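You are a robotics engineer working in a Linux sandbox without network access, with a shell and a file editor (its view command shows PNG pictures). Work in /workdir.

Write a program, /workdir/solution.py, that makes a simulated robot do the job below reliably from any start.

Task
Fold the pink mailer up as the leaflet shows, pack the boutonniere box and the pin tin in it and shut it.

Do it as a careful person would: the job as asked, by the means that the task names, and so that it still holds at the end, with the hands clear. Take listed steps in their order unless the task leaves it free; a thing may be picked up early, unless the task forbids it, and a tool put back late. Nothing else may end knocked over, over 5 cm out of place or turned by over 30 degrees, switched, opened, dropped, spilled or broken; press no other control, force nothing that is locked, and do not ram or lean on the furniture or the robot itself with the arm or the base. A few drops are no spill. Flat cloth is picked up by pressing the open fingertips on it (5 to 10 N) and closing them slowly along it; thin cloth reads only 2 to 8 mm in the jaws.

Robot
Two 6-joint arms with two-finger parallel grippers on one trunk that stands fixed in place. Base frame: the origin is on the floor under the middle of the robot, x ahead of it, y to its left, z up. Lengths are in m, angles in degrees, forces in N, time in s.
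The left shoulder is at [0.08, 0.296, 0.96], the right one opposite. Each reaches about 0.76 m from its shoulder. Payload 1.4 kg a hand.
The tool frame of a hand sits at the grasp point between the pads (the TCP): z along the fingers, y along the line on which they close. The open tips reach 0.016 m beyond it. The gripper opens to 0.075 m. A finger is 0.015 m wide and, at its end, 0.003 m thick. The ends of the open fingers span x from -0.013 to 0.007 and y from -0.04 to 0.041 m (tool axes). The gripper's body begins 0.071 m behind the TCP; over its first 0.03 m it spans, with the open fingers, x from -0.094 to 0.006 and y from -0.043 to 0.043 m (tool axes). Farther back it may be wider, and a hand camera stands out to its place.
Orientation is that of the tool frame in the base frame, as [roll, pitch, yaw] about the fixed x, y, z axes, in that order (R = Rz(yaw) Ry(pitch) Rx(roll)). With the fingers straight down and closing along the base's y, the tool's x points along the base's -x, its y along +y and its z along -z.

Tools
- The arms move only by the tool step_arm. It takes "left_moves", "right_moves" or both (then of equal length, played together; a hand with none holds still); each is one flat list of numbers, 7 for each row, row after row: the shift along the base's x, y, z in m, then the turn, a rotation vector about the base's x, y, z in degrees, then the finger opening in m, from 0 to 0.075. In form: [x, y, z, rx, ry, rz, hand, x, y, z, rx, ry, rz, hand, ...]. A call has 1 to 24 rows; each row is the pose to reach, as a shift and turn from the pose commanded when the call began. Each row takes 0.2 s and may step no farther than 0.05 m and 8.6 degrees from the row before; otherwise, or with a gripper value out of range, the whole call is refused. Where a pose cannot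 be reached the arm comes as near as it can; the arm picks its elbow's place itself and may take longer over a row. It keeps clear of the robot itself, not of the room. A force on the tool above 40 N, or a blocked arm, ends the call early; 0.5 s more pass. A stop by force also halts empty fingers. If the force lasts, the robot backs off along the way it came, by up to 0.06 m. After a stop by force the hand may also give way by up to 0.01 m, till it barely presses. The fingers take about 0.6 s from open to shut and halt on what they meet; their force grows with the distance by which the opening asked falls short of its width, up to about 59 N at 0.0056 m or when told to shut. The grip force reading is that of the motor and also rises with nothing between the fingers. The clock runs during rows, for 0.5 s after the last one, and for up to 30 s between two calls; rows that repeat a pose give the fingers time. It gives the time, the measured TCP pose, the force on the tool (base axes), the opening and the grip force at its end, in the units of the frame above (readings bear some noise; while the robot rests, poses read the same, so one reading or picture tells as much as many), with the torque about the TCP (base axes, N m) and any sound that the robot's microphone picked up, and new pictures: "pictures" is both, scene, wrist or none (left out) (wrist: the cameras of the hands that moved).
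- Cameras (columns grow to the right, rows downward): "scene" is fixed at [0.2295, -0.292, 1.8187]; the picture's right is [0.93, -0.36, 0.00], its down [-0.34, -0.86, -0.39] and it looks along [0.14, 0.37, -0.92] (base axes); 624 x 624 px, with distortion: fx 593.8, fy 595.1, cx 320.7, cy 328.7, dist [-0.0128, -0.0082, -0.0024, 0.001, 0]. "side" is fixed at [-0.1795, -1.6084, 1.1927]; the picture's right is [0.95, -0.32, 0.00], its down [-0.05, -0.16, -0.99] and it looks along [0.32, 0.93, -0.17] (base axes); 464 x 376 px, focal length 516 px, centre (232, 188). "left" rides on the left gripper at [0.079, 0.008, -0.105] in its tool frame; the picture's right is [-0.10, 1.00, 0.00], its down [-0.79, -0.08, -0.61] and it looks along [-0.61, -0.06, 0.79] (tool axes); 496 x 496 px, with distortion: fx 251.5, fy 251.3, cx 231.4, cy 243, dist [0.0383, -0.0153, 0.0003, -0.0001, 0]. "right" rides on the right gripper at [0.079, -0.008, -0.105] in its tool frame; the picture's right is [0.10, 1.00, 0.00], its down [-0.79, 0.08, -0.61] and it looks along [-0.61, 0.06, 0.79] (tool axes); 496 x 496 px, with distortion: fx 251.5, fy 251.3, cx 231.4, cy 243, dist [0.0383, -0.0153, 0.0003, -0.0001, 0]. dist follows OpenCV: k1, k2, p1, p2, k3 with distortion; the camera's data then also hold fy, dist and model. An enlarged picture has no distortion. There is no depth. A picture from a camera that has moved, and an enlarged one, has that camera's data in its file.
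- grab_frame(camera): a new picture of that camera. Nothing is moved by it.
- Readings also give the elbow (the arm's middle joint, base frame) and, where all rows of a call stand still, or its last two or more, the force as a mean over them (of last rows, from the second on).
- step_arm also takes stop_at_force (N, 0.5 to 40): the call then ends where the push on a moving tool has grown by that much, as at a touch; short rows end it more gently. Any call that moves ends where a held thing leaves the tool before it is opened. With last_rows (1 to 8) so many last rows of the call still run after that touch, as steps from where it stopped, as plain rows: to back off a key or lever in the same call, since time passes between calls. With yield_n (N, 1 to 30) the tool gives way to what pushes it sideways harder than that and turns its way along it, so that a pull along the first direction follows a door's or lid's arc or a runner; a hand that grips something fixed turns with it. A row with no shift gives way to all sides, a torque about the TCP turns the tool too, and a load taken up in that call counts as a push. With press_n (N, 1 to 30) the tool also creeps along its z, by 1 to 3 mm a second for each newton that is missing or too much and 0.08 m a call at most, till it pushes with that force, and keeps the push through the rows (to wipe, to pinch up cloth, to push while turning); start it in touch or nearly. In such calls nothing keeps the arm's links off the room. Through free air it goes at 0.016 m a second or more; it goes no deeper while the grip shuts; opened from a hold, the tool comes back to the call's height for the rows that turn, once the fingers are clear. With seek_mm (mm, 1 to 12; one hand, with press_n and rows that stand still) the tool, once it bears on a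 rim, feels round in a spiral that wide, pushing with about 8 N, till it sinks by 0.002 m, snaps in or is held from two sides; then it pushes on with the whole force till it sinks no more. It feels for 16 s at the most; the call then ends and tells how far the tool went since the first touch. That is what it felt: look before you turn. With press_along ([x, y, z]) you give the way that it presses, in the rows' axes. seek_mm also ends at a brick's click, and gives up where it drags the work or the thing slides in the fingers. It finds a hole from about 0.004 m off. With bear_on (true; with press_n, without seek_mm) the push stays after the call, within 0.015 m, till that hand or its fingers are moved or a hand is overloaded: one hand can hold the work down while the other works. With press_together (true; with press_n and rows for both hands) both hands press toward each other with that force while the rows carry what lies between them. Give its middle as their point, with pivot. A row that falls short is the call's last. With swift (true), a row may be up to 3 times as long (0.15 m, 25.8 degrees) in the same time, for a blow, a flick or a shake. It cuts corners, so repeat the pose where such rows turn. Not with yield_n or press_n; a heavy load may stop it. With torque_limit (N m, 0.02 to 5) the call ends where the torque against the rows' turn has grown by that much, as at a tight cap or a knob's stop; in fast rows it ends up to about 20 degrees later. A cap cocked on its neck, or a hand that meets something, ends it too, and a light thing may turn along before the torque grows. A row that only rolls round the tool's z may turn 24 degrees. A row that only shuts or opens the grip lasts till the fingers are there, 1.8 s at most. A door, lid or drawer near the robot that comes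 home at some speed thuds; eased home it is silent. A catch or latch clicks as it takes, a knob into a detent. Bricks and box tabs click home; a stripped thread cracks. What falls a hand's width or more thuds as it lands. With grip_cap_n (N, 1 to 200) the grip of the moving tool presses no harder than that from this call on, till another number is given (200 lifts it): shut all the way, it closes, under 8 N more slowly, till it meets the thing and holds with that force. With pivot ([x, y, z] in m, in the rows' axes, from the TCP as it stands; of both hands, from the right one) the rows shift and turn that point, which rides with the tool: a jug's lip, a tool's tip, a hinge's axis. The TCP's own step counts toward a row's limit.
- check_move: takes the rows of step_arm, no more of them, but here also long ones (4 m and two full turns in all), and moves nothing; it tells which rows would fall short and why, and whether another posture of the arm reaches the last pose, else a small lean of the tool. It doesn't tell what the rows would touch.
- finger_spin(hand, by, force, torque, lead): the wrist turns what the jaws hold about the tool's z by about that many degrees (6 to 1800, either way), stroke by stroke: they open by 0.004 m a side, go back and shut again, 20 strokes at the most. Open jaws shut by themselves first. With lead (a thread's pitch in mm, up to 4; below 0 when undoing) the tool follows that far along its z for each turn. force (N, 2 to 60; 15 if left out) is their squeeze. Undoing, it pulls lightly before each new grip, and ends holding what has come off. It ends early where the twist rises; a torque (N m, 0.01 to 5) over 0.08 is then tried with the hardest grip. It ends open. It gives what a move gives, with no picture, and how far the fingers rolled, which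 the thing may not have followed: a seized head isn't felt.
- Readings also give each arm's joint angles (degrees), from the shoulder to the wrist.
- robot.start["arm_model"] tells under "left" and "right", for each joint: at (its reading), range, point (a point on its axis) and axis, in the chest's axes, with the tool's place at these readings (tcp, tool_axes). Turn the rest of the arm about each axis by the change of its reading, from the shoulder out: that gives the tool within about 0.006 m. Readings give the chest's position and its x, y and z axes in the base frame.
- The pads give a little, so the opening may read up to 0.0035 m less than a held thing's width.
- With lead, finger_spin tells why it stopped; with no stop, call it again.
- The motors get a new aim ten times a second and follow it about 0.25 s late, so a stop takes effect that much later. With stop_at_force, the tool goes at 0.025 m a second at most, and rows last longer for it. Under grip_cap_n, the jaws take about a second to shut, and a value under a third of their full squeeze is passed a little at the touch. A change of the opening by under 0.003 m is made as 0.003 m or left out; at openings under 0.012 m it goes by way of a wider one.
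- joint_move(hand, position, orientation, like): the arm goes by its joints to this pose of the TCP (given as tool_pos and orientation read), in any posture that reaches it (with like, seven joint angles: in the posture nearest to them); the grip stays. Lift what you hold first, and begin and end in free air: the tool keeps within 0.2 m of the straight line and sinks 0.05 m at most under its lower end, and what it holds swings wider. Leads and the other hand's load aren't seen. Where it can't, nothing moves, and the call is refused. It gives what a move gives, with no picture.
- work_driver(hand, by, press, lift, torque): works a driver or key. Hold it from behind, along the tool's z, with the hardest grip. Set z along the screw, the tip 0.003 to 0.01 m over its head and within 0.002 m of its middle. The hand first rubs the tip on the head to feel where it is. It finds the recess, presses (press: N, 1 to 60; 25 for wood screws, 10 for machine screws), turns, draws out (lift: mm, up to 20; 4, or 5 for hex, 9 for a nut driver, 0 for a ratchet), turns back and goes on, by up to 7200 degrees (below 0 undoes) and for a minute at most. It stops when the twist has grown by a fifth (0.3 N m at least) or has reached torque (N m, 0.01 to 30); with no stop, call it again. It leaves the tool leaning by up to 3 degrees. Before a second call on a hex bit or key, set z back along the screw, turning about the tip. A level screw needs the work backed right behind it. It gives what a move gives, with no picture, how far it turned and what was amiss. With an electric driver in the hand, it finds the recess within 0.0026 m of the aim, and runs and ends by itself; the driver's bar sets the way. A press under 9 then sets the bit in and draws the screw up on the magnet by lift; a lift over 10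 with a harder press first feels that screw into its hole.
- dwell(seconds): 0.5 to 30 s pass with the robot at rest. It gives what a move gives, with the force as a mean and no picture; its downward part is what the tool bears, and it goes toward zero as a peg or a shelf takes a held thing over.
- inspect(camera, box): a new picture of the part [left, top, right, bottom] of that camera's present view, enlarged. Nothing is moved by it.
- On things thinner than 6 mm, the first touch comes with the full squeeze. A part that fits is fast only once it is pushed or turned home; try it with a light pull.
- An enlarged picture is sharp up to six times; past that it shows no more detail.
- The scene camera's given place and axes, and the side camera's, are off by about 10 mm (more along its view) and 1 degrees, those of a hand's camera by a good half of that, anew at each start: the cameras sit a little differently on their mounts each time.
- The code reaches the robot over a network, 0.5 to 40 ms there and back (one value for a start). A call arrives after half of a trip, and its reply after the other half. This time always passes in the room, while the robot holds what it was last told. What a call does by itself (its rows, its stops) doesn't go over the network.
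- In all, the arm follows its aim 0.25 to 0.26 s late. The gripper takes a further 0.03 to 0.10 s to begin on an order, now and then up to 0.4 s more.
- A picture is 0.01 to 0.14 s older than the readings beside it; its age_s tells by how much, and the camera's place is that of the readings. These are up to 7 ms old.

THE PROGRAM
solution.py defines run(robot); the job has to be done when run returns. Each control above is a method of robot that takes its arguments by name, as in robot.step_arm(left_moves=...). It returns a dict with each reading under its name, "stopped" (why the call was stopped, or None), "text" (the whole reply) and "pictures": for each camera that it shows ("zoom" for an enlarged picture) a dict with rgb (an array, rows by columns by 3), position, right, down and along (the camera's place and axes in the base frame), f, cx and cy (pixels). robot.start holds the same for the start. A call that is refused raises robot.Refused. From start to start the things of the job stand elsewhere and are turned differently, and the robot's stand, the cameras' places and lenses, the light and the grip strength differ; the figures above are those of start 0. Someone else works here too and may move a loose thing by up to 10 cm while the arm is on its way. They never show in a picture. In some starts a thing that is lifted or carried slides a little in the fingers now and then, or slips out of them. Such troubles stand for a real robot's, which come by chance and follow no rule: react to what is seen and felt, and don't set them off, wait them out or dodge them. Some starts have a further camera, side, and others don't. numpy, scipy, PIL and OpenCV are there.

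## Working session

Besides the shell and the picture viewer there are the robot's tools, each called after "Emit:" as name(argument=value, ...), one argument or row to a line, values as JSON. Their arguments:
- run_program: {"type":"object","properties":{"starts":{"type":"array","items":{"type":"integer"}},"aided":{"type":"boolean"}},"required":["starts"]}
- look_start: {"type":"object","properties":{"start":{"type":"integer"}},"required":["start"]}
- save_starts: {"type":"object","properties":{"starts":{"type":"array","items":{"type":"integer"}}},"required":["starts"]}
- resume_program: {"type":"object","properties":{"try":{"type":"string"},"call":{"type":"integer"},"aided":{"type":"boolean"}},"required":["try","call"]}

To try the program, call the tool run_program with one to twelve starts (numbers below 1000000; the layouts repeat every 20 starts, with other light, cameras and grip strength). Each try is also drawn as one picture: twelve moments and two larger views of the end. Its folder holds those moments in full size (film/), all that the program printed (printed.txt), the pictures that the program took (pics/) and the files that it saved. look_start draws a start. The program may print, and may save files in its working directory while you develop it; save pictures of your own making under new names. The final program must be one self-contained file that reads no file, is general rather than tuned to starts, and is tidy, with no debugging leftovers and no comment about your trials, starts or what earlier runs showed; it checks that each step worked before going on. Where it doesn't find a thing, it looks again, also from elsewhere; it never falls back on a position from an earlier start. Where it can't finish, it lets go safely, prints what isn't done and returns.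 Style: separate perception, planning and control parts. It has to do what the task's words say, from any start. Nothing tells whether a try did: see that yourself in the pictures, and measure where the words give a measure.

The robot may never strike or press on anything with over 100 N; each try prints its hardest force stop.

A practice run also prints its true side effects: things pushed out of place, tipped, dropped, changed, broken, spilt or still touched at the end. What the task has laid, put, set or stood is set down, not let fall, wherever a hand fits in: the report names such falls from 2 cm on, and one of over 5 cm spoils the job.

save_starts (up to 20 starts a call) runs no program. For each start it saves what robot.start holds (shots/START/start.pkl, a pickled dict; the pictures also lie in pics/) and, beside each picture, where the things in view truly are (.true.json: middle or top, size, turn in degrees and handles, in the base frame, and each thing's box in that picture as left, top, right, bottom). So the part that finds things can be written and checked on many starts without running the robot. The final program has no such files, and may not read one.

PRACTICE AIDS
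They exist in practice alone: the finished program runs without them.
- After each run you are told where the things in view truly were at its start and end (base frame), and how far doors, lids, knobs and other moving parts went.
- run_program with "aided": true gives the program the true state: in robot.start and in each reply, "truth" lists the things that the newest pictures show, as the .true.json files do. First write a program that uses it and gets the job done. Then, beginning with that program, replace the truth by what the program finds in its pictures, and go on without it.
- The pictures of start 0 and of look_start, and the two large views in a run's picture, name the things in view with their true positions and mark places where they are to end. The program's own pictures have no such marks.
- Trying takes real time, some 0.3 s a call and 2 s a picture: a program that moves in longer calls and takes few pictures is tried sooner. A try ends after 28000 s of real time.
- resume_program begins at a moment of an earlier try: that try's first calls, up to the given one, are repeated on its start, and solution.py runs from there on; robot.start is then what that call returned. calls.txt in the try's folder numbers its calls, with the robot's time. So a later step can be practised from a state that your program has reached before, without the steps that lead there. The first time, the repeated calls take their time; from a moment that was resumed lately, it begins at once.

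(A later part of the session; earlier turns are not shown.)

```bash
cd /workdir && cat src/a_models.py
```

```text
"""Fold the pink mailer, pack the boutonniere box and the pin tin in it, and shut it.

Parts: models (card, hand, arm), perception (one filter over cameras, arms and hinges),
planning (room, grasps, fingertip paths), control (arm motion) and the job's steps.
Lengths are in mm and angles in degrees; metres appear only where the robot is called.
"""
import re
from contextlib import contextmanager
from copy import copy
from typing import NamedTuple

import cv2
import numpy as np

# ======================================================================================
# Models
# ======================================================================================

TABLE = 730.0
LEFT, RIGHT = "left", "right"
SIDE = {LEFT: 1, RIGHT: -1}
OTHER = {LEFT: RIGHT, RIGHT: LEFT}
UP = np.array([0.0, 0.0, 1.0])
DOWN = np.diag([-1.0, 1.0, -1.0])
TIP = 16.0
OPEN = 75.0


def vec(*values):
    return np.array(values, float)


def norm(v, axis=None):
    return np.linalg.norm(v, axis=axis)


def rotation(v):
    return cv2.Rodrigues(np.radians(np.asarray(v, float)))[0]


def rotvec(R):
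    return np.degrees(cv2.Rodrigues(R)[0].ravel())


def rx(a):
    return rotation([a, 0, 0])


def ry(a):
    return rotation([0, a, 0])


def rz(a):
    return rotation([0, 0, a])


def wrap(a, period=360.0):
    return (a + period / 2) % period - period / 2


def blend(table, u):
    """The row of a table at the fractional index u."""
    return [np.interp(u, range(len(table)), column) for column in zip(*table)]


def jaws_across(hand, back=0, out=0):
    """Jaws close along Y; the hand leans back toward the robot and out to its own side."""
    return rx(-out * SIDE[hand]) @ ry(-back) @ DOWN


def jaws_along(hand, out=0, back=0):
    """Jaws close along X with the camera outboard; the hand leans out and back."""
    return ry(-back) @ rx(-out * SIDE[hand]) @ rz(-90 * SIDE[hand]) @ DOWN


# The card, in the mailer's frame: origin under the middle of the base, X toward the lid.
# F front wall, B back wall, L lid, K tuck; with l or r before them: FE and BE ears,
# O outer wall, T wall top, I inner wall, W wing. Each: parent, hinge point, way out, outline.
CARD = 3.0


def _panels():
    def whole(half):
        return half + [(x, -y) for x, y in half[::-1]]

    panels = {
        "base": (None, (0, 0), (1, 0), whole([(56.4, 88.3), (-56.4, 88.3)])),
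        "F": ("base", (-56.4, 0), (-1, 0), whole([(-56.4, 85), (-121, 85)])),
        "B": ("base", (56.4, 0), (1, 0), whole([(56.4, 85), (121.9, 85)])),
        "L": ("B", (121.9, 0), (1, 0), whole([(121.9, 77.3), (231.8, 77.3)])),
        "K": ("L", (231.8, 0), (1, 0),
              whole([(231.8, 72.4), (270, 72.4), (280, 69.7), (287.3, 62.4), (290, 52.4)])),
    }
    ear = [(59.2, 85), (119.2, 85), (117.3, 112), (103, 137), (63.3, 137), (59.2, 133)]
    flaps = [
        ("FE", "F", 85, [(-x, y) for x, y in ear]),
        ("BE", "B", 85, ear),
        ("O", "base", 88.3, [(57.7, 88.3), (57.7, 153.3), (-57.7, 153.3), (-57.7, 88.3)]),
        ("T", "O", 153.3, [(53.6, 153.3), (53.6, 160.3), (-53.6, 160.3), (-53.6, 153.3)]),
        ("I", "T", 160.3, [(53.6, 160.3), (50.6, 222.2), (-50.6, 222.2), (-53.6, 160.3)]),
        ("W", "L", 77.3, [(224.5, 77.3), (204.5, 132.8), (170.5, 132.8), (146.5, 115.8),
                          (136.7, 105.3), (129.6, 94.7), (125.8, 84.3), (124.5, 77.3)]),
    ]
    for hand, s in SIDE.items():
        for name, parent, y, outline in flaps:
            parent = parent if parent in panels else hand[0] + parent
            panels[hand[0] + name] = (parent, (0, y * s), (0, s), [(a, b * s) for a, b in outline])
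    return panels


PANELS = _panels()
NAMES = list(PANELS)
HINGES = NAMES[1:]
PIVOT = {k: vec(*p[1], CARD / 2) for k, p in PANELS.items()}
AXIS = {k: np.cross([*p[2], 0], UP) for k, p in PANELS.items()}


def lineage(name):
    return [] if name == "base" else lineage(PANELS[name][0]) + [name]


def panel_frame(angles, name):
    """Rotation and shift that take a panel from the flat blank to its folded place."""
    R, t = np.eye(3), np.zeros(3)
    for k in lineage(name):
        fold = rotation(AXIS[k] * angles.get(k, 0))
        R, t = R @ fold, t + R @ (PIVOT[k] - fold @ PIVOT[k])
    return R, t


def on_panel(angles, name, point):
    R, t = panel_frame(angles, name)
    return np.asarray(point, float) @ R.T + t


def outside(angles, name):
    """The normal of the face that lies on the table in the blank."""
    return -panel_frame(angles, name)[0][:, 2]


def face_points(name, spacing=12.0):
    """A grid of points that lies well inside a panel of the flat blank."""
    corners = np.array(PANELS[name][3], np.float32)
    low, high = corners.min(0) + 4, corners.max(0) - 3
    grid = np.mgrid[low[0]:high[0]:spacing, low[1]:high[1]:spacing].reshape(2, -1).T
    inside = [(*p, CARD / 2) for p in grid if cv2.pointPolygonTest(corners, tuple(p), True) > 3]
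    return np.array(inside, float).reshape(-1, 3)


def to_world(pose, points):
    """Points given in the frame of something that lies on the table at x, y and a heading."""
    return np.asarray(points, float) @ rz(pose[2]).T + [pose[0], pose[1], TABLE]


def to_local(pose, points):
    return (np.asarray(points, float) - [pose[0], pose[1], TABLE]) @ rz(pose[2])


def corner_points(name):
    return np.array([(*corner, CARD / 2) for corner in PANELS[name][3]], float)


CARD_POINTS = {name: np.vstack([face_points(name), corner_points(name)]) for name in NAMES}


def card_points(pose, angles):
    return to_world(pose, np.vstack([on_panel(angles, name, CARD_POINTS[name]) for name in NAMES]))


class Thing(NamedTuple):
    """Something to pack: its size, how high above its foot it is held, and where it goes."""
    name: str
    length: float
    width: float
    height: float
    hold: float
    packer: str
    berth: tuple

    @property
    def round(self):
        return self.length == self.width

    def rim(self, grow=0.0):
        """Points round its foot, with their outward normals."""
        if self.round:
            out = np.array([rz(a)[:, 0] for a in range(0, 360, 12)])
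            return out * (self.width / 2 + grow), out
        a, b = self.length / 2 + grow, self.width / 2 + grow
        rows = [(u * a, s * b, 0, 0, s, 0) for s in (1, -1) for u in np.linspace(-0.92, 0.92, 14)]
        rows += [(s * a, u * b, 0, s, 0, 0) for s in (1, -1) for u in np.linspace(-0.85, 0.85, 8)]
        return np.hsplit(np.array(rows, float), 2)


BOX = Thing("boutonniere box", 90, 46, 24, 11, RIGHT, (3, -27))
TIN = Thing("pin tin", 48, 48, 18, 7, LEFT, (0, 28))


def hand_points(width):
    """Points on the gripper, its camera and the wrist, in tool axes from between the tips."""
    points = []
    for d in (0, 8, 16, 28, 40, 49, 58, 70):
        flare = np.interp(d, [0, 40, 58], [6, 46, 94])
        y = width / 2 + np.interp(d, [0, 28, 70], [2, 7, 25])
        points += [(x, s * y, -d) for x in np.linspace(-flare, 6, int(flare / 15) + 2) for s in (1, -1)]
    points += [(x, y, -d) for d in (80, 105) for x in (-94, -60, -27, 6) for y in (-42, 0, 42)]
    points += [(-44 + 36 * np.cos(a), 36 * np.sin(a), -d)
               for d in range(130, 261, 32) for a in np.arange(6) * np.pi / 3]
    points += [(x, y, -d) for x in (65, 105) for y in (-20, 20) for d in (118, 152)]
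    return np.array(points, float)


class Chain:
    """Kinematics of one arm, from the robot's own description."""

    MOVING = [0, 1, 3, 4, 5, 6]
    STIFFNESS = vec(280, 380, 280, 19, 15, 10)
    MASSES = vec(1.2, 1.0, 0.4, 0.4, 0.6)

    def __init__(self, start, hand):
        model = start["arm_model"][hand]
        chest = vec(*start["chest position"]) * 1000
        self.rest = np.array(model["at"])[self.MOVING]
        self.limits = np.array(model["range"])[self.MOVING]
        self.points = np.array(model["point"])[self.MOVING] * 1000 + chest
        axes = np.array(model["axis"])[self.MOVING]
        self.axes = axes / norm(axes, 1)[:, None]
        self.tcp = np.array(model["tcp"]) * 1000 + chest
        self.tool = rotation(rotvec(np.array(model["tool_axes"], float).T))

    def forward(self, q):
        """The tool's place and axes, and each joint's point and axis."""
        R, t, points, axes = np.eye(3), np.zeros(3), [], []
        for point, axis, angle in zip(self.points, self.axes, q - self.rest):
            points.append(R @ point + t)
            axes.append(R @ axis)
            step = rotation(axis * angle)
            R, t = R @ step, t + R @ (point - step @ point)
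        return R @ self.tcp + t, R @ self.tool, np.array(points), np.array(axes)

    def inverse(self, p, R, q=None):
        """Joint angles for a pose, and what is left of the error."""
        if q is None:
            reach = p - self.points[1]
            q = vec(-np.degrees(np.arctan2(reach[1], reach[0])), 50, 70, 60, 90, 0)
        for _ in range(40):
            here, axes_here, points, axes = self.forward(q)
            error = np.r_[p - here, 200 * np.radians(rotvec(R @ axes_here.T))]
            if norm(error) < 0.2:
                break
            J = np.vstack([np.cross(axes, here - points).T, 200 * axes.T])
            step = np.degrees(np.linalg.solve(J.T @ J + 10 * np.eye(6), J.T @ error))
            q = np.clip(q + step * min(1, 20 / np.abs(step).max()), *self.limits.T)
        return q, norm(error)

    def slack(self, p, R):
        """Degrees left to the nearest joint limit or to a stretched elbow; negative out of reach."""
        q, error = self.inverse(p, R)
        return min((q - self.limits[:, 0]).min(), (self.limits[:, 1] - q).min(), q[2] - 12) - error / 2

    def weight(self, q):
        """Gravity's torque on each joint in N m."""
        p, R, points, axes = self.forward(q)
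        centres = np.vstack([(points[1:4] + points[2:5]) / 2, points[5], p + R @ [-40, 0, -100]])
        levers = np.cross(centres[None] - points[:, None], -9.8e-3 * UP)
        borne = np.arange(5)[None] >= np.arange(6)[:, None] - 1
        return np.einsum("jk,jkc,jc->j", borne * self.MASSES, levers, axes)

    def shifted(self, q, change, p, R):
        """The pose p, R as it moves when the joints change."""
        p0, R0 = self.forward(q)[:2]
        p1, R1 = self.forward(q + change)[:2]
        return p + p1 - p0, R1 @ R0.T @ R

    def give(self, q, point, force):
        """How far the soft joints must be aimed past q to push with a force at a point."""
        points, axes = self.forward(q)[2:]
        return np.degrees(np.cross(axes, point - points) @ force / 1000 / self.STIFFNESS)
```

```bash
cd /workdir && cat wrap.py; cat dev.py; cat lg.sh; cat build.py; cat ed.py
```

```text
import sys
sys.path.insert(0,'/workdir')
import dev
dev.PEEK="latch"
def run(robot):
    dev.run(robot)
"""dev harness: logs belief against truth, keeps checkpoints and looks"""
import sys,os,re,pickle,time,glob,traceback,inspect as insp,zlib
sys.path.insert(0,'/workdir/src'); sys.path.insert(0,'/workdir')
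import numpy as np, cv2
import e_job as E
from e_job import *
from lib import short
np.set_printoptions(suppress=True,linewidth=200,precision=1)
LOG=None
def log(*a):
    LOG.write(f"[{PX.n} t{PX.t:.0f}] "+' '.join(str(x) for x in a)+'\n'); LOG.flush()
def where(skip=2):
    return '>'.join([f.function for f in insp.stack()[skip:] if f.filename.endswith('e_job.py') and f.function not in('do','<lambda>','achieve','bend','look','glance')][::-1][-3:])
class Proxy:
    def __init__(s,robot,n=0): s.r=robot; s.start=robot.start; s.Refused=robot.Refused; s.n=n; s.t=robot.start.get('t',0); s.T={}; s.A={}; s.shots=[]; s.things={}; s.pose=None
    def __getattr__(s,k):
        if k.startswith('__'): raise AttributeError(k)
        f=getattr(s.r,k)
        def g(**a):
            s.n+=1
            try: r=f(**a)
            except s.Refused as e:
                log('REFUSED',k,str(e)[:200],where()); raise
            s.t=r.get('t',s.t)
            if k=='check_move':
                if 'fall short' in r['text']: log('check',r['text'][:150].replace('\n',' / '))
                return r
            odd=[l for l in r['text'].split('\n') if re.search('stopped in|can: row|heard',l)]
            if odd or r.get('stopped'):
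                msg=re.sub(r'.*as far as the arm can: row \d+ |short by','',' / '.join(odd))[-110:]; key=(re.sub(r'[\d.]+','',msg),where())
                if key!=s.__dict__.get('key') or s.n>s.kn+2 or r.get('stopped'): log('NOTE',str(r.get('stopped') or '')[:100],msg,where())
                s.key,s.kn=key,s.n
            if r.get('pictures') and 'truth' in r: s.track(r['truth'])
            if r.get('pictures'): s.shots.append((k,a.get('camera'),r))
            return r
        return g
    def track(s,truth):
        T={short(t['name'].replace('pink mailer ','')).replace('lid','L').replace('pink mailer','base'):t for t in truth}
        for k,v in T.items():
            if 'now' in v and k in PANELS: s.A[k]=v['now']
            if k in(BOX.name,TIN.name): s.things[k]=vec(v['centre'][0]*1000,v['centre'][1]*1000,v['yaw'],v['centre'][2]*1000-730)
        s.T=T
        def cen(k):
            P=np.array(PANELS[k][3]); c=(P.min(0)+P.max(0))/2
            return {'lW':(176.5,101),'rW':(176.5,-101),'lI':(0,192),'rI':(0,-192)}.get(k,(np.sign(c[0])*87.7,np.sign(c[1])*110) if k[-1]=='E' else c)
        ks=[k for k in T if k in PANELS and all(c in T for c in lineage(k))]
        if len(ks)<3:
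            if 'base' in T: s.pose=vec(*np.array(T['base']['centre'][:2])*1000,wrap(T['base']['yaw']+90))
            return
        A=np.array([on_panel(s.A,k,[*cen(k),1.5])[:2] for k in ks]); B=np.array([T[k]['centre'][:2] for k in ks])*1000
        a=A-A.mean(0); b=B-B.mean(0); th=np.degrees(np.arctan2((a[:,0]*b[:,1]-a[:,1]*b[:,0]).sum(),(a*b).sum()))
        s.pose=vec(*(B.mean(0)-rz(th)[:2,:2]@A.mean(0)),th)
def pack(r):
    r={k:v for k,v in r.items() if k not in('text',)}
    r['pictures']={k:{**p,'rgb':cv2.imencode('.png',p['rgb'])[1]} for k,p in r['pictures'].items()}; return r
def unpack(r):
    return {**r,'pictures':{k:{**p,'rgb':cv2.imdecode(p['rgb'],1)} for k,p in r['pictures'].items()}}
def report(b):
    A=b.angles; s=' '.join(f"{k}={A[k]:.0f}"+(f"({PX.A[k]:.0f}{'' if k in PX.T else '?'}{'!' if abs(PX.A[k]-A[k])>6 else ''})" if k in PX.A and abs(PX.A[k]-A[k])>1.5 else '') for k in HINGES if abs(A[k])>2.5 or abs(PX.A.get(k,0))>2.5)
    return f"{b.pose} d{b.pose-PX.pose if PX.pose is not None else ''} {s}"
PEEK=''
def peek(hand):
    seen=set()
    for c in ('scene',hand): PX.r.Refused; PX.grab_frame(camera=c); seen|=set(PX.T)
    return ' '.join(f"{k}={PX.A[k]:.0f}" for k in HINGES if k in seen and abs(PX.A.get(k,0))>3)
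def patch():
    look0=Eyes.look; upd0=Belief.update; shares=[]
    def update(s,v,d):
        r=upd0(s,v,d); shares.append(np.round(np.array(r)*100).astype(int).tolist()); return r
    Belief.update=update
    def look(s,reply,cameras,shift,doubts):
        b=s.belief; pre=(b.x.copy(),b.P.copy(),dict(b.seen_at),set(s.fixed)); PX.shots=[]; shares.clear(); t=time.process_time()
        v=look0(s,reply,cameras,shift,doubts); t=time.process_time()-t
        log('look',where(),''.join(c[0] for c in cameras),*shares,report(b),f'cpu{t:.1f}')
        pickle.dump(dict(pre=pre,post=(b.x.copy(),b.P.copy()),reply={k:x for k,x in reply.items() if k!='pictures'},cameras=cameras,shift=shift,doubts=doubts,shots=[(k,c,pack(r)) for k,c,r in PX.shots],A=dict(PX.A),seen=set(PX.T),pose=PX.pose,where=where()),open(f'looks/{PX.n:04d}.pkl','wb'))
        return v
    Eyes.look=look
    touch0=Arms.touch
    def touch(s,hand,aim):
        r=touch0(s,hand,aim); log('touch',where(),hand[0],aim.tip,'tip',s.tip(hand,aim.finger),'F',s.reply[hand+'_wrist_force']); return r
    Arms.touch=touch
    jaws0=Arms.jaws
    def jaws(s,hand,width,cap=200):
        r=jaws0(s,hand,width,cap); log('jaws',where(),hand[0],width,cap,f'-> {r:.1f}',peek(hand) if PEEK and re.search(PEEK,where()) and width<10 else ''); return r
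    Arms.jaws=jaws
    fol0=Arms.follow
    def follow(s,hand,path,stations,**k):
        stations=list(stations); r=fol0(s,hand,path,stations,**k); a=path(stations[-1]); log('follow',where(),hand[0],'aim',a.tip,'tip',s.tip(hand,a.finger),'lead',r,'F',s.reply[hand+'_wrist_force']); return r
    Arms.follow=follow
    ft0=E.find_thing
    def find(view,thing,middle,span,floor=0.0):
        r=ft0(view,thing,middle,span,floor); log('find',where(),thing.name[:3],view.hand,r,'true',PX.things.get(thing.name)); return r
    E.find_thing=find
    bo0=Hands.back_off
    def back_off(s,*h):
        log('BACK OFF',h,where(),str(sys.exc_info()[1])[:100]); return bo0(s,*h)
    Hands.back_off=back_off
def sig(r): return ' '.join(f'{x:.2f}' for x in [r['t'],*r['left_joint angles'],*r['right_joint angles']])
def save(job,name):
    open(name[:-1]+'sig','w').write(sig(job.arms.reply))
    keep=job.arms.robot; job.arms.robot=job.eyes.robot=None; reply=job.arms.reply; job.arms.reply={k:v for k,v in reply.items() if k!='pictures'}
    open(name,'wb').write(zlib.compress(pickle.dumps((job,PX.n,PX.A,PX.things)),1)); job.arms.robot=job.eyes.robot=keep; job.arms.reply=reply
def load(name): return pickle.loads(zlib.decompress(open(name,'rb').read()))
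def run(robot,upto=99,resume=None,extra=None):
    """resume: (try folder, step index)"""
    global LOG,PX
    LOG=open('log.txt','w'); os.makedirs('looks',exist_ok=True); PX=Proxy(robot); patch(); first=0
    if robot.start.get('t',0)>0 and not resume:
        nums=lambda t:np.array(re.findall(r'-?[\d.]+',t),float); key=nums(sig(robot.start))
        f=min(sorted(glob.glob('/workdir/runs/*/ck*.sig')),key=lambda f:np.abs(nums(open(f).read())-key).sum()); resume=(os.path.basename(os.path.dirname(f)),int(re.findall(r'ck(\d+)',f)[-1]))
        print('resumed',resume)
    if resume:
        job,PX.n,PX.A,PX.things=load(f'/workdir/runs/{resume[0]}/ck{resume[1]}.z'); first=resume[1]; job.arms.robot=job.eyes.robot=PX
        if hasattr(job,'upgrade'): job.upgrade()
    else: job=Job(PX)
    if extra: return extra(job)
    for i,(name,step) in list(enumerate(job.steps()))[first:]:
        if i>first or not resume: save(job,f'ck{i}.z')
        log('=====',i,name)
        if i>upto: break
        try: job.do(step)
        except (Unfinished,robot.Refused) as why:
            log('UNFINISHED',why); print('UNFINISHED',name,why); return
        except Exception:
            log('CRASH',traceback.format_exc()); print('CRASH',name,traceback.format_exc()[-400:]); return
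    log('END'); print('ok',report(job.belief))
#!/bin/bash
# lg.sh RUN_DIR [grep-pattern]: compact log
grep -E "${2:-.}" /workdir/runs/$1/log.txt | sed -E 's/ +/ /g; s/\[ /[/g; s/ \]/]/g; s/ cpu.*//; s/^\[([0-9]+) t[0-9]+\]/\1/; s/([0-9])\.[0-9]*([] ,])/\1\2/g; s/, /,/g' | cut -c1-${3:-170}
import re,sys
out=''
for n in ('a_models','b_percept','c_plan','d_control','e_job'):
    s=open(f'/workdir/src/{n}.py').read(); s=re.sub(r'^from [a-e]_\w+ import \*\n\n','\n\n',s); out+=s
open(sys.argv[1],'w').write(out); print(len(out.split('\n')),'lines')
"""usage: from ed import rep"""
import glob
def rep(old,new,n=1):
    hits=[(p,open(p).read()) for p in sorted(glob.glob('/workdir/src/*.py'))]; hits=[(p,s) for p,s in hits if old in s]
    c=sum(s.count(old) for _,s in hits); assert c==n or (n==0 and c>0),(c,old[:70])
    for p,s in hits: open(p,'w').write(s.replace(old,new))
def cut(a,b,new):
    """replace from the start of a up to (not including) b"""
    hits=[(p,open(p).read()) for p in sorted(glob.glob('/workdir/src/*.py'))]; hits=[(p,s) for p,s in hits if a in s]
    assert len(hits)==1 and hits[0][1].count(a)==1,(len(hits),a); p,s=hits[0]; i=s.index(a); j=s.index(b,i+len(a)) if b else len(s); open(p,'w').write(s[:i]+new+s[j:])
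```

```bash
cd /workdir && sed -n 1,420p src/b_percept.py
```

```text
from a_models import *

# ======================================================================================
# Perception
# ======================================================================================


def read_arm(reply, hand):
    """Joint angles, TCP and tool axes as the motors report them."""
    roll, pitch, yaw = reply[hand + "_orientation"]
    return (np.array(reply[hand + "_joint angles"])[Chain.MOVING],
            np.array(reply[hand + "_tool_pos"]) * 1000, rz(yaw) @ ry(pitch) @ rx(roll))


def sample(image, uv):
    uv = np.asarray(uv, np.float32)
    grid = uv if uv.ndim == 3 else uv[:, None]
    values = cv2.remap(image, grid[..., 0], grid[..., 1], cv2.INTER_LINEAR)
    return values if uv.ndim == 3 else values[:, 0]


class View:
    """One picture with its lens, its colour classes and the readings beside it."""

    def __init__(self, camera, picture, reply):
        self.hand = camera if camera in SIDE else None
        self.arm = read_arm(reply, camera) if self.hand else None
        self.width = reply[camera + "_width"] * 1000 if self.hand else None
        self.given = (np.array(picture["position"]) * 1000,
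                      rotation(rotvec(np.array([picture[k] for k in ("right", "down", "along")], float).T)))
        self.position, self.axes = self.given
        self.focal = vec(picture["f"], picture.get("fy", picture["f"]))
        self.centre = vec(picture["cx"], picture["cy"])
        self.distortion = picture.get("dist", [0] * 5)
        self.size = vec(*picture["rgb"].shape[1::-1])
        self.rgb = cv2.GaussianBlur(picture["rgb"].astype(np.float32), (0, 0), 0.7)
        r, g, b = cv2.split(self.rgb)
        total = r + g + b + 30
        self.magenta = r + b - 2 * g
        self.pink = np.clip((self.magenta / total - 0.035) / 0.08, 0, 1)
        self.wood = np.clip(((g - b) / total - 0.035) / 0.04, 0, 1) * (1 - self.pink)
        known = self.pink + self.wood > 0.7
        self.light = total / (np.median(total[known]) if known.any() else total.mean())
        plain = np.clip(1 - 1.5 * (self.pink + self.wood), 0, 1)
        self.robot = plain * np.clip((0.72 - self.light) / 0.1, 0, 1) if self.hand else plain
        table = self.wood > 0.7 if (self.wood > 0.7).any() else total > 0
        self.blue = (b + 10) / (np.median(b[table]) + 10)
        self.warm = np.clip(1 + ((r - g) / total - np.median(((r - g) / total)[table])) / 0.08, -0.3, 1.1)
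        self.white = np.clip((self.blue - 1.25) / 0.35, 0, 1) * (1 - self.pink)

    def carried(self, reply):
        """This view's lens at the place to which the hand has since carried it."""
        view = copy(self)
        if self.hand:
            view.arm = read_arm(reply, self.hand)
            turn = view.arm[2] @ self.arm[2].T
            view.given = view.arm[1] + turn @ (self.given[0] - self.arm[1]), turn @ self.given[1]
        return view

    def local(self, points):
        return (np.atleast_2d(points) - self.position) @ self.axes

    def project(self, points):
        """Pixels of points; those behind the camera or far off its axis land outside."""
        d = self.local(points)
        x, y = (d[:, :2] / np.maximum(d[:, 2:], 1e-3)).clip(-2, 2).T
        k1, k2, p1, p2, k3 = self.distortion
        r = np.minimum(x * x + y * y, 3)
        gain = 1 + r * (k1 + r * (k2 + r * k3))
        bent = np.c_[x * gain + 2 * p1 * x * y + p2 * (r + 2 * x * x),
                     y * gain + p1 * (r + 2 * y * y) + 2 * p2 * x * y]
        return self.centre + self.focal * bent

    def holds(self, uv, border=3):
        return ((uv > border) & (uv < self.size - 1 - border)).all(-1)

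    def pull(self, points, normals):
        """How each point's pixel moves along its normal per mm of the point's motion."""
        d = self.local(points)
        n = normals * self.focal / d[:, 2:]
        return np.c_[n, -(n * d[:, :2]).sum(1) / d[:, 2]] @ self.axes.T

    def from_above(self, image, xs, ys, z=TABLE):
        """An image resampled on a level grid; rows follow x and columns y."""
        grid = np.stack(np.broadcast_arrays(xs[:, None], ys[None], z), -1)
        return sample(image, self.project(grid.reshape(-1, 3)).reshape(len(xs), len(ys), 2))

    def cast(self, points, z=TABLE):
        """Where the rays through points meet a level plane."""
        rays = points - self.position
        return (self.position + rays * ((z - self.position[2]) / rays[:, 2:]))[:, :2]


class Outline:
    """Sample points on the card's cut edges and folds, and which of them a camera sees."""

    SPACING = 4.5

    def __init__(self):
        rows, self.bounds = [], []
        for index, (name, (parent, _, _, corners)) in enumerate(PANELS.items()):
            a = np.array(corners, float)
            b = np.roll(a, -1, 0)
            out = (b - a)[:, ::-1] * [1, -1] / norm(b - a, 1)[:, None]
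            out *= np.sign(((a - a.mean(0)) * out).sum(1))[:, None]
            self.bounds.append((out, (a * out).sum(1)))
            children = [k for k in HINGES if PANELS[k][0] == name]
            for p, q, n in zip(a, b, out):
                fold = parent is not None and self._along(name, p, q)
                if any(self._along(k, p, q) for k in children):
                    continue
                count = int((norm(q - p) - 3) / self.SPACING)
                for u in (np.arange(count) + 1) / (count + 1):
                    point = p + (q - p) * u
                    if not self._irregular(name, point):
                        rows.append((*point, CARD / 2, *n, 0, index, fold))
        rows = np.array(rows, float)
        self.points, self.out = rows[:, :3], rows[:, 3:6]
        self.panel, self.fold = rows[:, 6].astype(int), rows[:, 7] > 0
        self.parent = np.array([NAMES.index(PANELS[k][0] or "base") for k in NAMES])[self.panel]
        self.moved_by = np.array([[h in lineage(k) for h in HINGES] for k in NAMES])

    @staticmethod
    def _along(hinge, p, q):
        return all(abs((c - PIVOT[hinge][:2]) @ PANELS[hinge][2]) < 0.1 for c in (p, q))

    @staticmethod
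    def _irregular(name, point):
        """The thumb notch and the tabs, which the convex outlines leave out."""
        x, y = np.abs(point)
        return (name == "F" and x > 120 and y < 14) or (name[-1] == "I" and y > 222 and 17 < x < 43)

    def _hits(self, frames, eye, points, skip, margin):
        """For each ray from the eye through a point: the nearest panel hit, as a part of the way."""
        nearest = np.full(len(points), np.inf)
        for index, ((R, t), (normals, offsets)) in enumerate(zip(frames, self.bounds)):
            start, rays = (eye - t) @ R, (points - eye) @ R
            for z in (0.0, CARD):
                part = (z - start[2]) / np.where(np.abs(rays[:, 2]) < 1e-6, 1e-6, rays[:, 2])
                flat = start[:2] + part[:, None] * rays[:, :2]
                inside = (flat @ normals.T < offsets + margin).all(1) & (part > 0)
                inside &= (skip != index).all(0)
                nearest = np.where(inside, np.minimum(nearest, part), nearest)
        return nearest

    def edges(self, frames, view, panels=None):
        """Where the picture should step from pink to not pink: points, pixels, the way of the
        step, the width of the cut edge beyond it in pixels, and each point's panel."""
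        pick = np.ones(len(self.panel), bool) if panels is None else np.isin(self.panel, panels)
        panel, parent, fold = self.panel[pick], self.parent[pick], self.fold[pick]
        Rs, ts = (np.array(part) for part in zip(*frames))
        mid = np.einsum("nij,nj->ni", Rs[panel], self.points[pick]) + ts[panel]
        out, up = np.einsum("nij,nj->ni", Rs[panel], self.out[pick]), Rs[panel, :, 2]
        to_eye = view.position - mid
        distance = norm(to_eye, 1)
        scale = view.focal[0] / distance
        across = np.cross(np.cross(out, up), to_eye)
        across /= norm(across, 1)[:, None] + 1e-9
        face, cut = (up * to_eye).sum(1), (out * to_eye).sum(1)
        across *= np.sign((across * out).sum(1) + 1e-9)[:, None]
        band = CARD * np.abs((across * up).sum(1)) * scale * (cut > 0) * ~fold
        face_seen = np.abs((across * out).sum(1)) * scale > 0.06
        half = np.sign(face)[:, None] * up * CARD / 2
        rounds = fold & (face * (Rs[parent, :, 2] * to_eye).sum(1) < 0)

        near = np.where(fold[:, None], mid + across * CARD / 2, mid + half)
        far = mid - half
        skip = np.array([panel, np.where(fold, parent, panel)])
        hidden = self._hits(frames, view.position, near, skip, 1.5) < 1 - 5 / distance
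        beyond = np.where((band > 0)[:, None], far, near) + across * (1.5 / scale)[:, None]
        backed = self._hits(frames, view.position, beyond, skip, 0.0)
        hidden |= backed < 1 - 5 / distance
        backed = np.isfinite(backed)
        first = ~hidden & face_seen & (~fold | rounds) & ((band > 1.2) | ~backed)
        second = ~hidden & (band > 1.8) & backed

        points = np.vstack([near[first], far[second]])
        ways = np.vstack([across[first], -across[second]])
        along = np.cross(out, up)
        uv = view.project(points)
        tangent = view.project(points + np.vstack([along[first], along[second]])) - uv
        normals = tangent[:, ::-1] * [1, -1] / (norm(tangent, 1)[:, None] + 1e-9)
        normals *= np.sign(((view.project(points + ways) - uv) * normals).sum(1))[:, None]
        keep = view.holds(uv) & (view.local(points)[:, 2] > 40)
        keep &= norm(tangent, 1) > 0.25 * np.r_[scale[first], scale[second]]
        found = points, uv, normals, np.r_[band[first], band[second]], np.r_[panel[first], panel[second]]
        return [part[keep] for part in found]


def find_steps(view, uv, normals, band, reach):
    """Search along each normal for a step from pink; gives offsets and whether one was found."""
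    offsets = np.arange(-np.ceil(reach.max()) - 3, np.ceil(reach.max()) + 3.1, 0.5)
    line = uv[:, None] + normals[:, None] * offsets[None, :, None]
    pink, magenta = sample(view.pink, line), sample(view.magenta, line)
    offsets, line = offsets[6:-6], line[:, 6:-6]
    inner = (pink[:, :-12] + pink[:, 2:-10] + pink[:, 4:-8]) / 3
    outer = np.minimum(pink[:, 8:-4], pink[:, 10:-2])
    slope = (magenta[:, 5:-7] - magenta[:, 7:-5]) / (np.abs(magenta[:, 2:-10]) + 12)
    past = line + normals[:, None] * (band[:, None, None] + 4)
    valid = (inner > 0.6) & (outer < 0.6) & (sample(view.robot, past) < 0.5) & view.holds(line)
    ratio = offsets[None] / reach[:, None]
    score = np.where(valid & (np.abs(ratio) <= 1), (inner - outer) * slope.clip(0, 0.8) * (1 - 0.5 * ratio ** 2), 0)
    best = score.argmax(1).clip(1, len(offsets) - 2)
    rows = np.arange(len(best))
    a, b, c = (slope[rows, best + i] for i in (-1, 0, 1))
    fine = np.where(2 * b > a + c, 0.25 * (c - a) / np.maximum(2 * b - a - c, 1e-6), 0).clip(-0.5, 0.5)
    return offsets[best] + fine, score[rows, best] > 0.06


def find_fingertip(view, uv, radius=20, zoom=4):
    """The top of the dark finger near a pixel, if it stands out from what is behind it."""
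    u, v = np.round(uv).astype(int)
    patch = cv2.resize(view.light[v - radius:v + 2 * radius, u - radius:u + radius], None,
                       fx=zoom, fy=zoom, interpolation=cv2.INTER_CUBIC)
    dark, bright = np.percentile(patch[-10 * zoom:], 15), np.median(patch[:zoom * radius])
    labels = cv2.connectedComponents((patch < (dark + bright) / 2).astype(np.uint8))[1]
    if bright < 1.4 * dark or not labels[-1].any():
        return None
    rows, columns = np.nonzero(labels == np.bincount(labels[-1][labels[-1] > 0]).argmax())
    if rows.min() == 0:
        return None
    column = columns[rows < rows.min() + 2 * zoom].mean()
    return vec(u - radius + (column + 0.5) / zoom - 0.5, v - radius + rows.min() / zoom - 0.5)


class Belief:
    """Iterated Kalman filter over the mailer's pose and hinges, the scene camera's pose and,
    for each arm, its camera mount, joint offsets, sag, footing and a local remainder."""

    POSE, HINGE, SCENE = slice(0, 3), slice(3, 19), slice(19, 25)
    ARM = {LEFT: 25, RIGHT: 55}
    LOCAL = vec(0.7, 0.7, 0.7, 0.18, 0.18, 0.18)

    def __init__(self, chains):
        self.chains, self.outline, self.faces = chains, Outline(), [face_points(k) for k in NAMES]
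        arm = np.r_[[4] * 3, [0.6] * 3, [1.7] * 6, [0.3, 0.3, 0.3, 0.6, 0.6, 0.6], [3] * 3, [0.4] * 3, self.LOCAL]
        spread = np.r_[50, 50, 20, [0.05] * 16, [10] * 3, [0.8] * 3, arm, arm]
        self.x, self.P = np.zeros(len(spread)), np.diag(spread ** 2)
        self.seen_at = {hand: chain.rest for hand, chain in chains.items()}

    def clone(self):
        twin = copy(self)
        twin.adopt(self)
        return twin

    def adopt(self, other):
        self.x, self.P, self.seen_at = other.x.copy(), other.P.copy(), dict(other.seen_at)

    # ---- what is believed

    @property
    def angles(self):
        return dict(zip(HINGES, self.x[self.HINGE]))

    @property
    def pose(self):
        return self.x[self.POSE].copy()

    def frames(self, x):
        angles, heading, origin = dict(zip(HINGES, x[self.HINGE])), rz(x[2]), vec(x[0], x[1], TABLE)
        return [(heading @ R, origin + heading @ t) for R, t in (panel_frame(angles, k) for k in NAMES)]

    def _parts(self, hand, x):
        return x[self.ARM[hand]:self.ARM[hand] + 30].reshape(5, 6)

    def _nearness(self, hand, q):
        return np.exp(-norm(q - self.seen_at[hand]) / 40)

    def true_tool(self, hand, q, p, R, x=None):
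        """Where the tool really is when the motors read q, p and R."""
        chain = self.chains[hand]
        _, offsets, sag, footing, local = self._parts(hand, self.x if x is None else x)
        p, R = chain.shifted(q, offsets + sag * chain.weight(q), p, R)
        local = local * self._nearness(hand, q)
        lean = rotation(footing[3:])
        p = chain.points[0] + lean @ (p - chain.points[0]) + footing[:3] + local[:3]
        return p, rotation(local[3:]) @ lean @ R

    def place(self, view, x=None):
        """Give a view its believed pose; returns how that pose (shift, turn in rad) follows the state."""
        x = self.x if x is None else x
        position, axes = view.given
        G, radian = np.zeros((6, len(x))), np.pi / 180
        if view.hand is None:
            view.position, view.axes = position + x[self.SCENE][:3], rotation(x[self.SCENE][3:]) @ axes
            G[:, self.SCENE] = np.diag([1, 1, 1, radian, radian, radian])
            return G
        q, p, R = view.arm
        chain, mount = self.chains[view.hand], self._parts(view.hand, x)[0]
        tool, tool_axes = self.true_tool(view.hand, q, p, R, x)
        view.position = tool + tool_axes @ (R.T @ (position - p) + mount[:3])
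        view.axes = tool_axes @ rotation(mount[3:]) @ R.T @ axes

        def turns(about, spin):
            return np.vstack([np.cross(spin, view.position - about).T, spin.T]) * radian

        def shifts(ways):
            return np.vstack([ways, np.zeros((3, 3))])

        joints = turns(*chain.forward(q)[2:])
        G[:, self.ARM[view.hand]:self.ARM[view.hand] + 30] = np.hstack([
            shifts(tool_axes), turns(view.position, tool_axes.T), joints, joints * chain.weight(q),
            shifts(np.eye(3)), turns(chain.points[0], np.eye(3)), shifts(np.eye(3)), turns(tool, np.eye(3))])
        return G

    # ---- what the robot's own actions are expected to change

    def _reset(self, index, value, spread):
        self.P[index, :] = self.P[:, index] = 0
        self.x[index], self.P[index, index] = value, spread ** 2

    def expect(self, hinge, angle, spread):
        self._reset(3 + HINGES.index(hinge), angle, spread)

    def expect_pose(self, pose, shift, turn):
        for index, (value, spread) in enumerate(zip(pose, (shift, shift, turn))):
            self._reset(index, value, spread)

    def loosen(self, shift=0.0, turn=0.0, **hinges):
        self.P[self.POSE, self.POSE] += np.diag([shift ** 2, shift ** 2, turn ** 2])
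        for hinge, spread in hinges.items():
            index = 3 + HINGES.index(hinge)
            self.P[index, index] += spread ** 2

    def spread(self, hinge):
        index = 3 + HINGES.index(hinge)
        return np.sqrt(self.P[index, index])

    def _renew_local(self, view, loaded, keep):
        part = slice(self.ARM[view.hand] + 24, self.ARM[view.hand] + 30)
        self.x[part] *= keep
        self.P[part, :] *= keep
        self.P[:, part] *= keep
        self.P[part, part] += np.diag((self.LOCAL * (4 if loaded else 1)) ** 2) * (1 - keep ** 2)
        self.seen_at[view.hand] = view.arm[0]

    # ---- measurements

    def _model(self, view, x, panels=None):
        """The expected edges in a view and their Jacobian."""
        G, frames = self.place(view, x), self.frames(x)
        points, uv, normals, band, panel = self.outline.edges(frames, view, panels)
        pull = view.pull(points, normals)
        J = -np.hstack([pull, np.cross(points - view.position, pull)]) @ G
        J[:, :2] += pull[:, :2]
        J[:, 2] += np.radians(np.cross(points - [x[0], x[1], 0], pull)[:, 2])
        for i, (hinge, (R, t)) in enumerate(zip(HINGES, frames[1:])):
            lever = np.cross(points - R @ PIVOT[hinge] - t, pull) @ (R @ AXIS[hinge])
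            J[:, 3 + i] += np.radians(lever) * self.outline.moved_by[panel, i]
        return uv, normals, band, J, norm(pull, 1)

    def see(self, view, loaded=False, panels=None):
        """Fit the card's edges in a view. Returns the share of the expected edges that was
        found; a fit that finds too few is dropped."""
        if view.hand:
            self._renew_local(view, loaded, 0.0 if loaded else 0.9 * self._nearness(view.hand, view.arm[0]))
        information, x, P = np.linalg.inv(self.P), self.x.copy(), self.P
        share, widest = 0.0, None
        for step in range(8):
            uv, normals, band, J, scale = self._model(view, x, panels)
            if len(uv) < 12:
                share = 0.0
                break
            doubt = np.sqrt(np.einsum("ni,ij,nj->n", J, self.P, J)).clip(0, 20)
            reach = np.maximum(2.6 * doubt * 0.6 ** step, 2.5 + 0.6 * scale)
            widest = reach.max() / (2.5 + 0.6 * scale.max())
            offsets, found = find_steps(view, uv, normals, band, reach)
            noise, dx = np.hypot(0.35, 0.3 * scale), np.zeros(len(x))
            for tighten in (1, 0.6, 0.35, 0.2):
                tolerance = np.maximum(reach * tighten * 0.6, 1.3 * noise)
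                weight = found / (1 + ((offsets - J @ dx) / tolerance) ** 2) ** 2
                weight /= 8 * np.maximum(noise, tolerance / 3) ** 2
                P = np.linalg.inv(information + J.T @ (J * weight[:, None]))
                dx = P @ (J.T @ (weight * offsets) - information @ (x - self.x))
            x += dx
            good = found & (np.abs(offsets - J @ dx) < 2.5 * noise)
            free = sample(view.robot, uv + normals * (band[:, None] + 4)) < 0.5
            share = good.sum() / max((free | good).sum(), 20)
            if widest <= 1 and np.abs(J @ dx).max() < 1.5:
                break
        if share > 0.4:
            self.x, self.P = x, (P + P.T) / 2
        self.place(view)
        if loaded:
            self._renew_local(view, False, 0.0)
        return share

    def _support(self, views, x, names):
        """How strongly the views show the named panels where the state x puts them."""
        frames, panels, support = self.frames(x), [NAMES.index(k) for k in names], 0.0
        faces = np.vstack([self.faces[i] @ frames[i][0].T + frames[i][1] for i in panels])
        for view in views:
            points, uv, normals, band, _ = self.outline.edges(frames, view, panels)
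            if len(uv):
                reach = 1.5 + 2.2 * norm(view.pull(points, normals), 1)
                offsets, found = find_steps(view, uv, normals, band, reach)
                free = sample(view.robot, uv + normals * (band[:, None] + 4)) < 0.5
                support += (found * (1 - 0.6 * (offsets / reach) ** 2)).sum() - 0.3 * (free & ~found).sum()
            uv = view.project(faces)
            uv = uv[view.holds(uv)]
            if len(uv):
                support -= 1.5 * (sample(view.pink, uv) + sample(view.robot, uv) < 0.35).sum()
        return support

    def update(self, views, doubtful):
        """Take in views of the mailer. Each doubtful hinge is first tried at all the angles
        that it may have, so that the fit starts near the right one. Returns the views' shares."""
        if doubtful:
            trial = self.clone()
            firm = [i for i, k in enumerate(NAMES) if not set(lineage(k)) & set(doubtful)]
            for view in views:
                trial.see(view, panels=firm)
            for view in views:
                trial.place(view)
            for hinge in sorted(doubtful, key=HINGES.index):
                index, (low, high) = 3 + HINGES.index(hinge), doubtful[hinge]
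                names = [k for k in NAMES if [h for h in lineage(k) if h in doubtful][-1:] == [hinge]]
                angles, scores = np.arange(low, high + 1, 2.0), []
                for trial.x[index] in angles:
                    surprise = abs(trial.x[index] - self.x[index]) / self.spread(hinge)
```

```bash
cd /workdir && sed -n 420,650p src/b_percept.py
```

```text
                    surprise = abs(trial.x[index] - self.x[index]) / self.spread(hinge)
                    scores.append(trial._support(views, trial.x, names) - 1.5 * min(surprise, 4))
                trial.x[index] = angles[np.argmax(scores)]
                self.expect(hinge, trial.x[index], 3)
        return [self.see(view) for view in views]

    def see_fingertips(self, views):
        """Tie a hand's camera to its fingers, from views with the jaws open."""
        hand, errors = views[0].hand, []
        for view in views:
            self.place(view)
            tool, axes = self.true_tool(hand, *view.arm)
            tips = tool + np.array([(6, s * (view.width / 2 + 1.2), TIP) for s in (-1, 1)]) @ axes.T
            expected = view.project(tips)
            found = [find_fingertip(view, uv) for uv in expected]
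            errors.append([np.full(2, np.nan) if f is None else f - e for f, e in zip(found, expected)])
        errors = np.array(errors).reshape(len(views), 4)
        if np.isnan(errors).all(0).any():
            return False
        tips = tips.repeat(2, 0)
        pull = view.pull(tips, np.tile(np.eye(2), (2, 1)))
        J = np.zeros((4, len(self.x)))
        J[:, self.ARM[hand]:self.ARM[hand] + 6] = -np.hstack(
            [pull @ axes, np.radians(np.cross(tips - view.position, pull)) @ axes])
        gain = self.P @ J.T @ np.linalg.inv(J @ self.P @ J.T + 0.35 ** 2 * np.eye(4))
        self.x, self.P = self.x + gain @ np.nanmedian(errors, 0), self.P - gain @ J @ self.P
        return True

    def search(self, view, turns):
        """Find the mailer anywhere on the table by its silhouette, at the headings given.
        Returns its pose and how much of the silhouette is pink."""
        self.place(view)
        cell, half = 4.0, 85
        xs, ys = np.arange(-200, 1100, cell), np.arange(-650, 800, cell)
        evidence = view.from_above(view.pink - view.wood, xs, ys)
        best = (-np.inf, None)
        for heading in turns:
            x = self.x.copy()
            x[2] = heading
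            shape = np.zeros((2 * half + 1, 2 * half + 1), np.float32)
            for (R, t), panel in zip(self.frames(x), PANELS.values()):
                corners = view.cast(np.array([(*c, CARD) for c in panel[3]]) @ R.T + t)
                cells = ((corners - x[:2]) / cell + half)[:, ::-1]
                cv2.fillConvexPoly(shape, np.round(cells * 16).astype(np.int32), 1.0, shift=4)
            _, score, _, (j, i) = cv2.minMaxLoc(cv2.matchTemplate(evidence, shape, cv2.TM_CCORR))
            if score / shape.sum() > best[0]:
                best = (score / shape.sum(), vec(xs[i + half], ys[j + half], heading))
        return best[1], best[0]


def find_thing(view, thing, middle, span, floor=0.0):
    """Look for the box or the tin within span of a place, on the table or on the mailer's floor.
    Returns its x, y and yaw, or None."""
    cell, half = 2.0, 17 if thing.round else 33
    xs, ys = (np.arange(c - r - half * cell, c + r + half * cell, cell) for c, r in zip(middle, span))
    white, warm, light, ground = (
        view.from_above(image, xs, ys, TABLE + floor + thing.height)
        for image in (view.white, view.warm, view.light, view.pink if floor else view.wood))
    grid, best = np.moveaxis(np.mgrid[-half:half + 1, -half:half + 1], 0, -1) * cell, (0.0, None)

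    def mean(image, mask):
        return cv2.matchTemplate(image, (mask / mask.sum()).astype(np.float32), cv2.TM_CCORR)

    def likeness(image, pattern):
        return cv2.matchTemplate(image, pattern.astype(np.float32), cv2.TM_CCOEFF_NORMED).clip(0, 1)

    for yaw in [0] if thing.round else range(-90, 90, 6):
        if thing.round:
            out = norm(grid, 2) - thing.width / 2
            match = likeness(warm, out > 0) * likeness(light, np.interp(out, [-5, -2, 2], [0, 1.3, 0.8]))
            match = np.sqrt(match) * (1 - mean(warm.clip(0, 1), out < -4))
        else:
            out = (np.abs(grid @ rz(yaw)[:2, :2]) - [thing.length / 2, thing.width / 2]).max(2)
            match = mean(white, out < -2) - mean(white, (out > 3) & (out < 12))
        match *= 0.3 + 0.7 * mean(ground, (out > 6) & (out < 16))
        _, score, _, (j, i) = cv2.minMaxLoc(match)
        if score > best[0]:
            best = (score, vec(xs[i + half], ys[j + half], yaw))
    need = 0.4 if view.hand or floor else 0.48 if thing.round else 0.6
    return fit_thing(view, thing, best[1], floor) if best[0] > need else None


def fit_thing(view, thing, pose, floor):
    """Refine a thing's place on the steps in brightness at its edges."""
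    if thing.round:
        (outer, out), inner = thing.rim(), thing.rim(-3.5)[0]
        points, ways = np.vstack([outer, inner]) + thing.height * UP, np.vstack([out, -out])
    else:
        rim, out = thing.rim()
        seen = ((to_local(pose, view.position) - rim) * out).sum(1) > 60
        points, ways = np.vstack([rim + thing.height * UP, rim[seen]]), np.vstack([out, out[seen]])
    for step in (3.0, 1.5, 0.5):
        tries = [pose + step * vec(i, j, k) for i in range(-3, 4) for j in range(-3, 4)
                 for k in ([0] if thing.round else (-1, 0, 1))]
        sides = [view.project(np.vstack([to_world(p, points + ways * d + floor * UP) for p in tries]))
                 for d in (-1 - step / 2, 1 + step / 2)]
        bright, dim = (sample(view.blue, uv) for uv in sides)
        pose = tries[(bright - dim).clip(-0.2, 0.8).reshape(len(tries), -1).sum(1).argmax()]
    return pose


class Room:
    """A map of the table from the scene camera. Wherever a ray ends on bare wood, it is free."""

    CELL, LOW, HIGH = 4.0, vec(0, -560), vec(960, 720)
    TALLEST, LEAFLET_SLOPE = 165.0, 0.52

    def __init__(self, view, covers):
        """covers: convex sets of points for what lies on the table and is known already."""
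        self.view = view
        self.xs, self.ys = (np.arange(low, high, self.CELL) for low, high in zip(self.LOW, self.HIGH))
        bare = (view.from_above(view.wood, self.xs, self.ys) > 0.3).astype(np.uint8)
        for points in covers:
            self.paint(bare, view.cast(points), 10)
        bare = cv2.morphologyEx(bare, cv2.MORPH_CLOSE, np.ones((3, 3), np.uint8))
        bare = cv2.morphologyEx(bare, cv2.MORPH_OPEN, np.ones((3, 3), np.uint8))
        _, labels, stats, _ = cv2.connectedComponentsWithStats(bare)
        self.bare = labels == 1 + stats[1:, cv2.CC_STAT_AREA].argmax()
        self.right = np.median(self.ys[self.bare[self.bare.sum(1) > 100].argmax(1)])
        self.front = np.median(self.xs[self.bare[:, self.bare.sum(0) > 60].argmax(0)])
        beyond = (self.xs[:, None] < self.front + 20) | (self.ys[None] < self.right + 20)
        self.distance = self.distances(self.bare | beyond)

    def distances(self, free):
        """Signed distance of each cell from what is not free."""
        inside, outside_ = (cv2.distanceTransform(m.astype(np.uint8), cv2.DIST_L2, 5) for m in (free, ~free))
        return (inside - outside_) * self.CELL

    def paint(self, grid, points, grow=0.0):
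        cells = np.round((points[:, :2] - self.LOW) / self.CELL).astype(np.int32)[:, ::-1]
        hull = cv2.convexHull(np.ascontiguousarray(cells))
        cv2.fillConvexPoly(grid, hull, 1)
        cv2.polylines(grid, [hull], True, 1, max(1, int(2 * grow / self.CELL)))

    def read(self, grid, points):
        cells = np.round((points[..., :2] - self.LOW) / self.CELL).astype(int).clip(0, np.array(grid.shape) - 1)
        return grid[cells[..., 0], cells[..., 1]]

    def clearance(self, points):
        """How far points stay from the rack, the flowers, the leaflet and all that is unseen."""
        seen = self.read(self.distance, self.view.cast(points))
        lean = np.where(points[:, 0] > 540, self.LEAFLET_SLOPE, 0) * (points[:, 2] - TABLE)
        below = self.read(self.distance, points - np.outer(lean, [1, 0, 0]))
        above = np.where(points[:, 1] > 330, points[:, 2] - TABLE - self.TALLEST, -np.inf)
        return np.maximum(np.maximum(seen, below), above)


class Mishap(Exception):
    """Something went otherwise than planned; the robot can back off, look and try again."""


class Lost(Mishap):
    """The pictures do not fit the belief."""


class Eyes:
    """Takes pictures and hands them to the belief."""

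    def __init__(self, robot, belief):
        self.robot, self.belief, self.fixed = robot, belief, set()
        self.lenses = {name: View(name, robot.start["pictures"][name], robot.start) for name in ("scene", *SIDE)}

    def whole(self, camera, reply):
        """A new picture; reply holds the latest readings."""
        view = View(camera, self.robot.grab_frame(camera=camera)["pictures"][camera], reply)
        self.belief.place(view)
        return view

    def close(self, camera, points, reply):
        """A picture that is enlarged round some points, as far as that gains anything."""
        lens = self.lenses[camera].carried(reply)
        self.belief.place(lens)
        uv, size = lens.project(points).clip(0, lens.size), lens.size.min()
        half = max(np.ptp(uv, axis=0).max() * 0.55 + 14, size / 10)
        if half > 0.4 * size:
            return self.whole(camera, reply)
        u, v = ((uv.min(0) + uv.max(0)) / 2).clip(half, lens.size - half)
        box = [int(u - half), int(v - half), int(u + half), int(v + half)]
        view = View(camera, self.robot.inspect(camera=camera, box=box)["pictures"]["zoom"], reply)
        self.belief.place(view)
        return view

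    def look(self, reply, cameras, shift, doubts):
        """Bring the belief up to date. shift: how far the mailer may have slid; doubts: for
        hinges that were worked, the angle expected and the lowest and highest possible.
        Returns the views."""
        belief, angles = self.belief, self.belief.angles
        loose = [k for k in HINGES if k not in self.fixed and any(abs(angles[j]) > 4 for j in lineage(k))]
        belief.loosen(shift, shift / 2, **dict.fromkeys(loose, 0.5 + min(shift, 2) / 2))
        for hinge, (angle, low, high) in doubts.items():
            belief.expect(hinge, angle, (high - low) / 8)
        ranges, prior = {k: doubt[1:] for k, doubt in doubts.items()}, belief.clone()
        views = [self.close(camera, card_points(belief.pose, belief.angles), reply) for camera in cameras]
        if belief.update(views, ranges)[0] < (0.3 if views[0].hand else 0.75):
            self.rethink(prior, [self.whole("scene", reply), *(view for view in views if view.hand)], ranges, loose)
        for view in views:
            belief.place(view)
        return views

    def rethink(self, prior, views, ranges, loose):
        """The pictures fit badly. Seek the mailer afresh, and try its hinges over wider ranges:
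        first those of the walls and the lid, then those of the flaps."""
        def fitted(start, doubtful):
            rival = start.clone()
            rival.update(views, doubtful)
            return rival

        def merit(rival):
            shares = [rival.clone().see(view) for view in views]
            return (shares[0] + np.mean(shares)) / 2 + 0.05 * (rival is self.belief)

        def widened(hinges):
            low, high = ({k: pick(prior.angles[k] + reach, *ranges.get(k, [prior.angles[k]])) for k in hinges}
                         for pick, reach in ((min, -44), (max, 30)))
            return {k: (low[k], min(high[k], 130)) for k in hinges}

        moved, doubted = prior.clone(), {*loose, *ranges}
        for turns in (np.arange(-45, 46, 5), np.arange(-6, 7, 2)):
            moved.expect_pose(moved.search(views[0], moved.pose[2] + turns)[0], 10, 4)
        prior.loosen(5, 3)
        walls = doubted & {"B", "L", "F", "lO", "rO"}
        best = max(self.belief, fitted(prior, widened(walls)), fitted(moved, ranges), fitted(moved, widened(walls)),
                   key=merit)
        best = max(best, fitted(best, widened(doubted - walls - {"lT", "rT"})), key=merit)
        if merit(best) < 0.45:
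            self.belief.adopt(prior)
            raise Lost("the mailer is not where it should be")
        self.belief.adopt(best)
```

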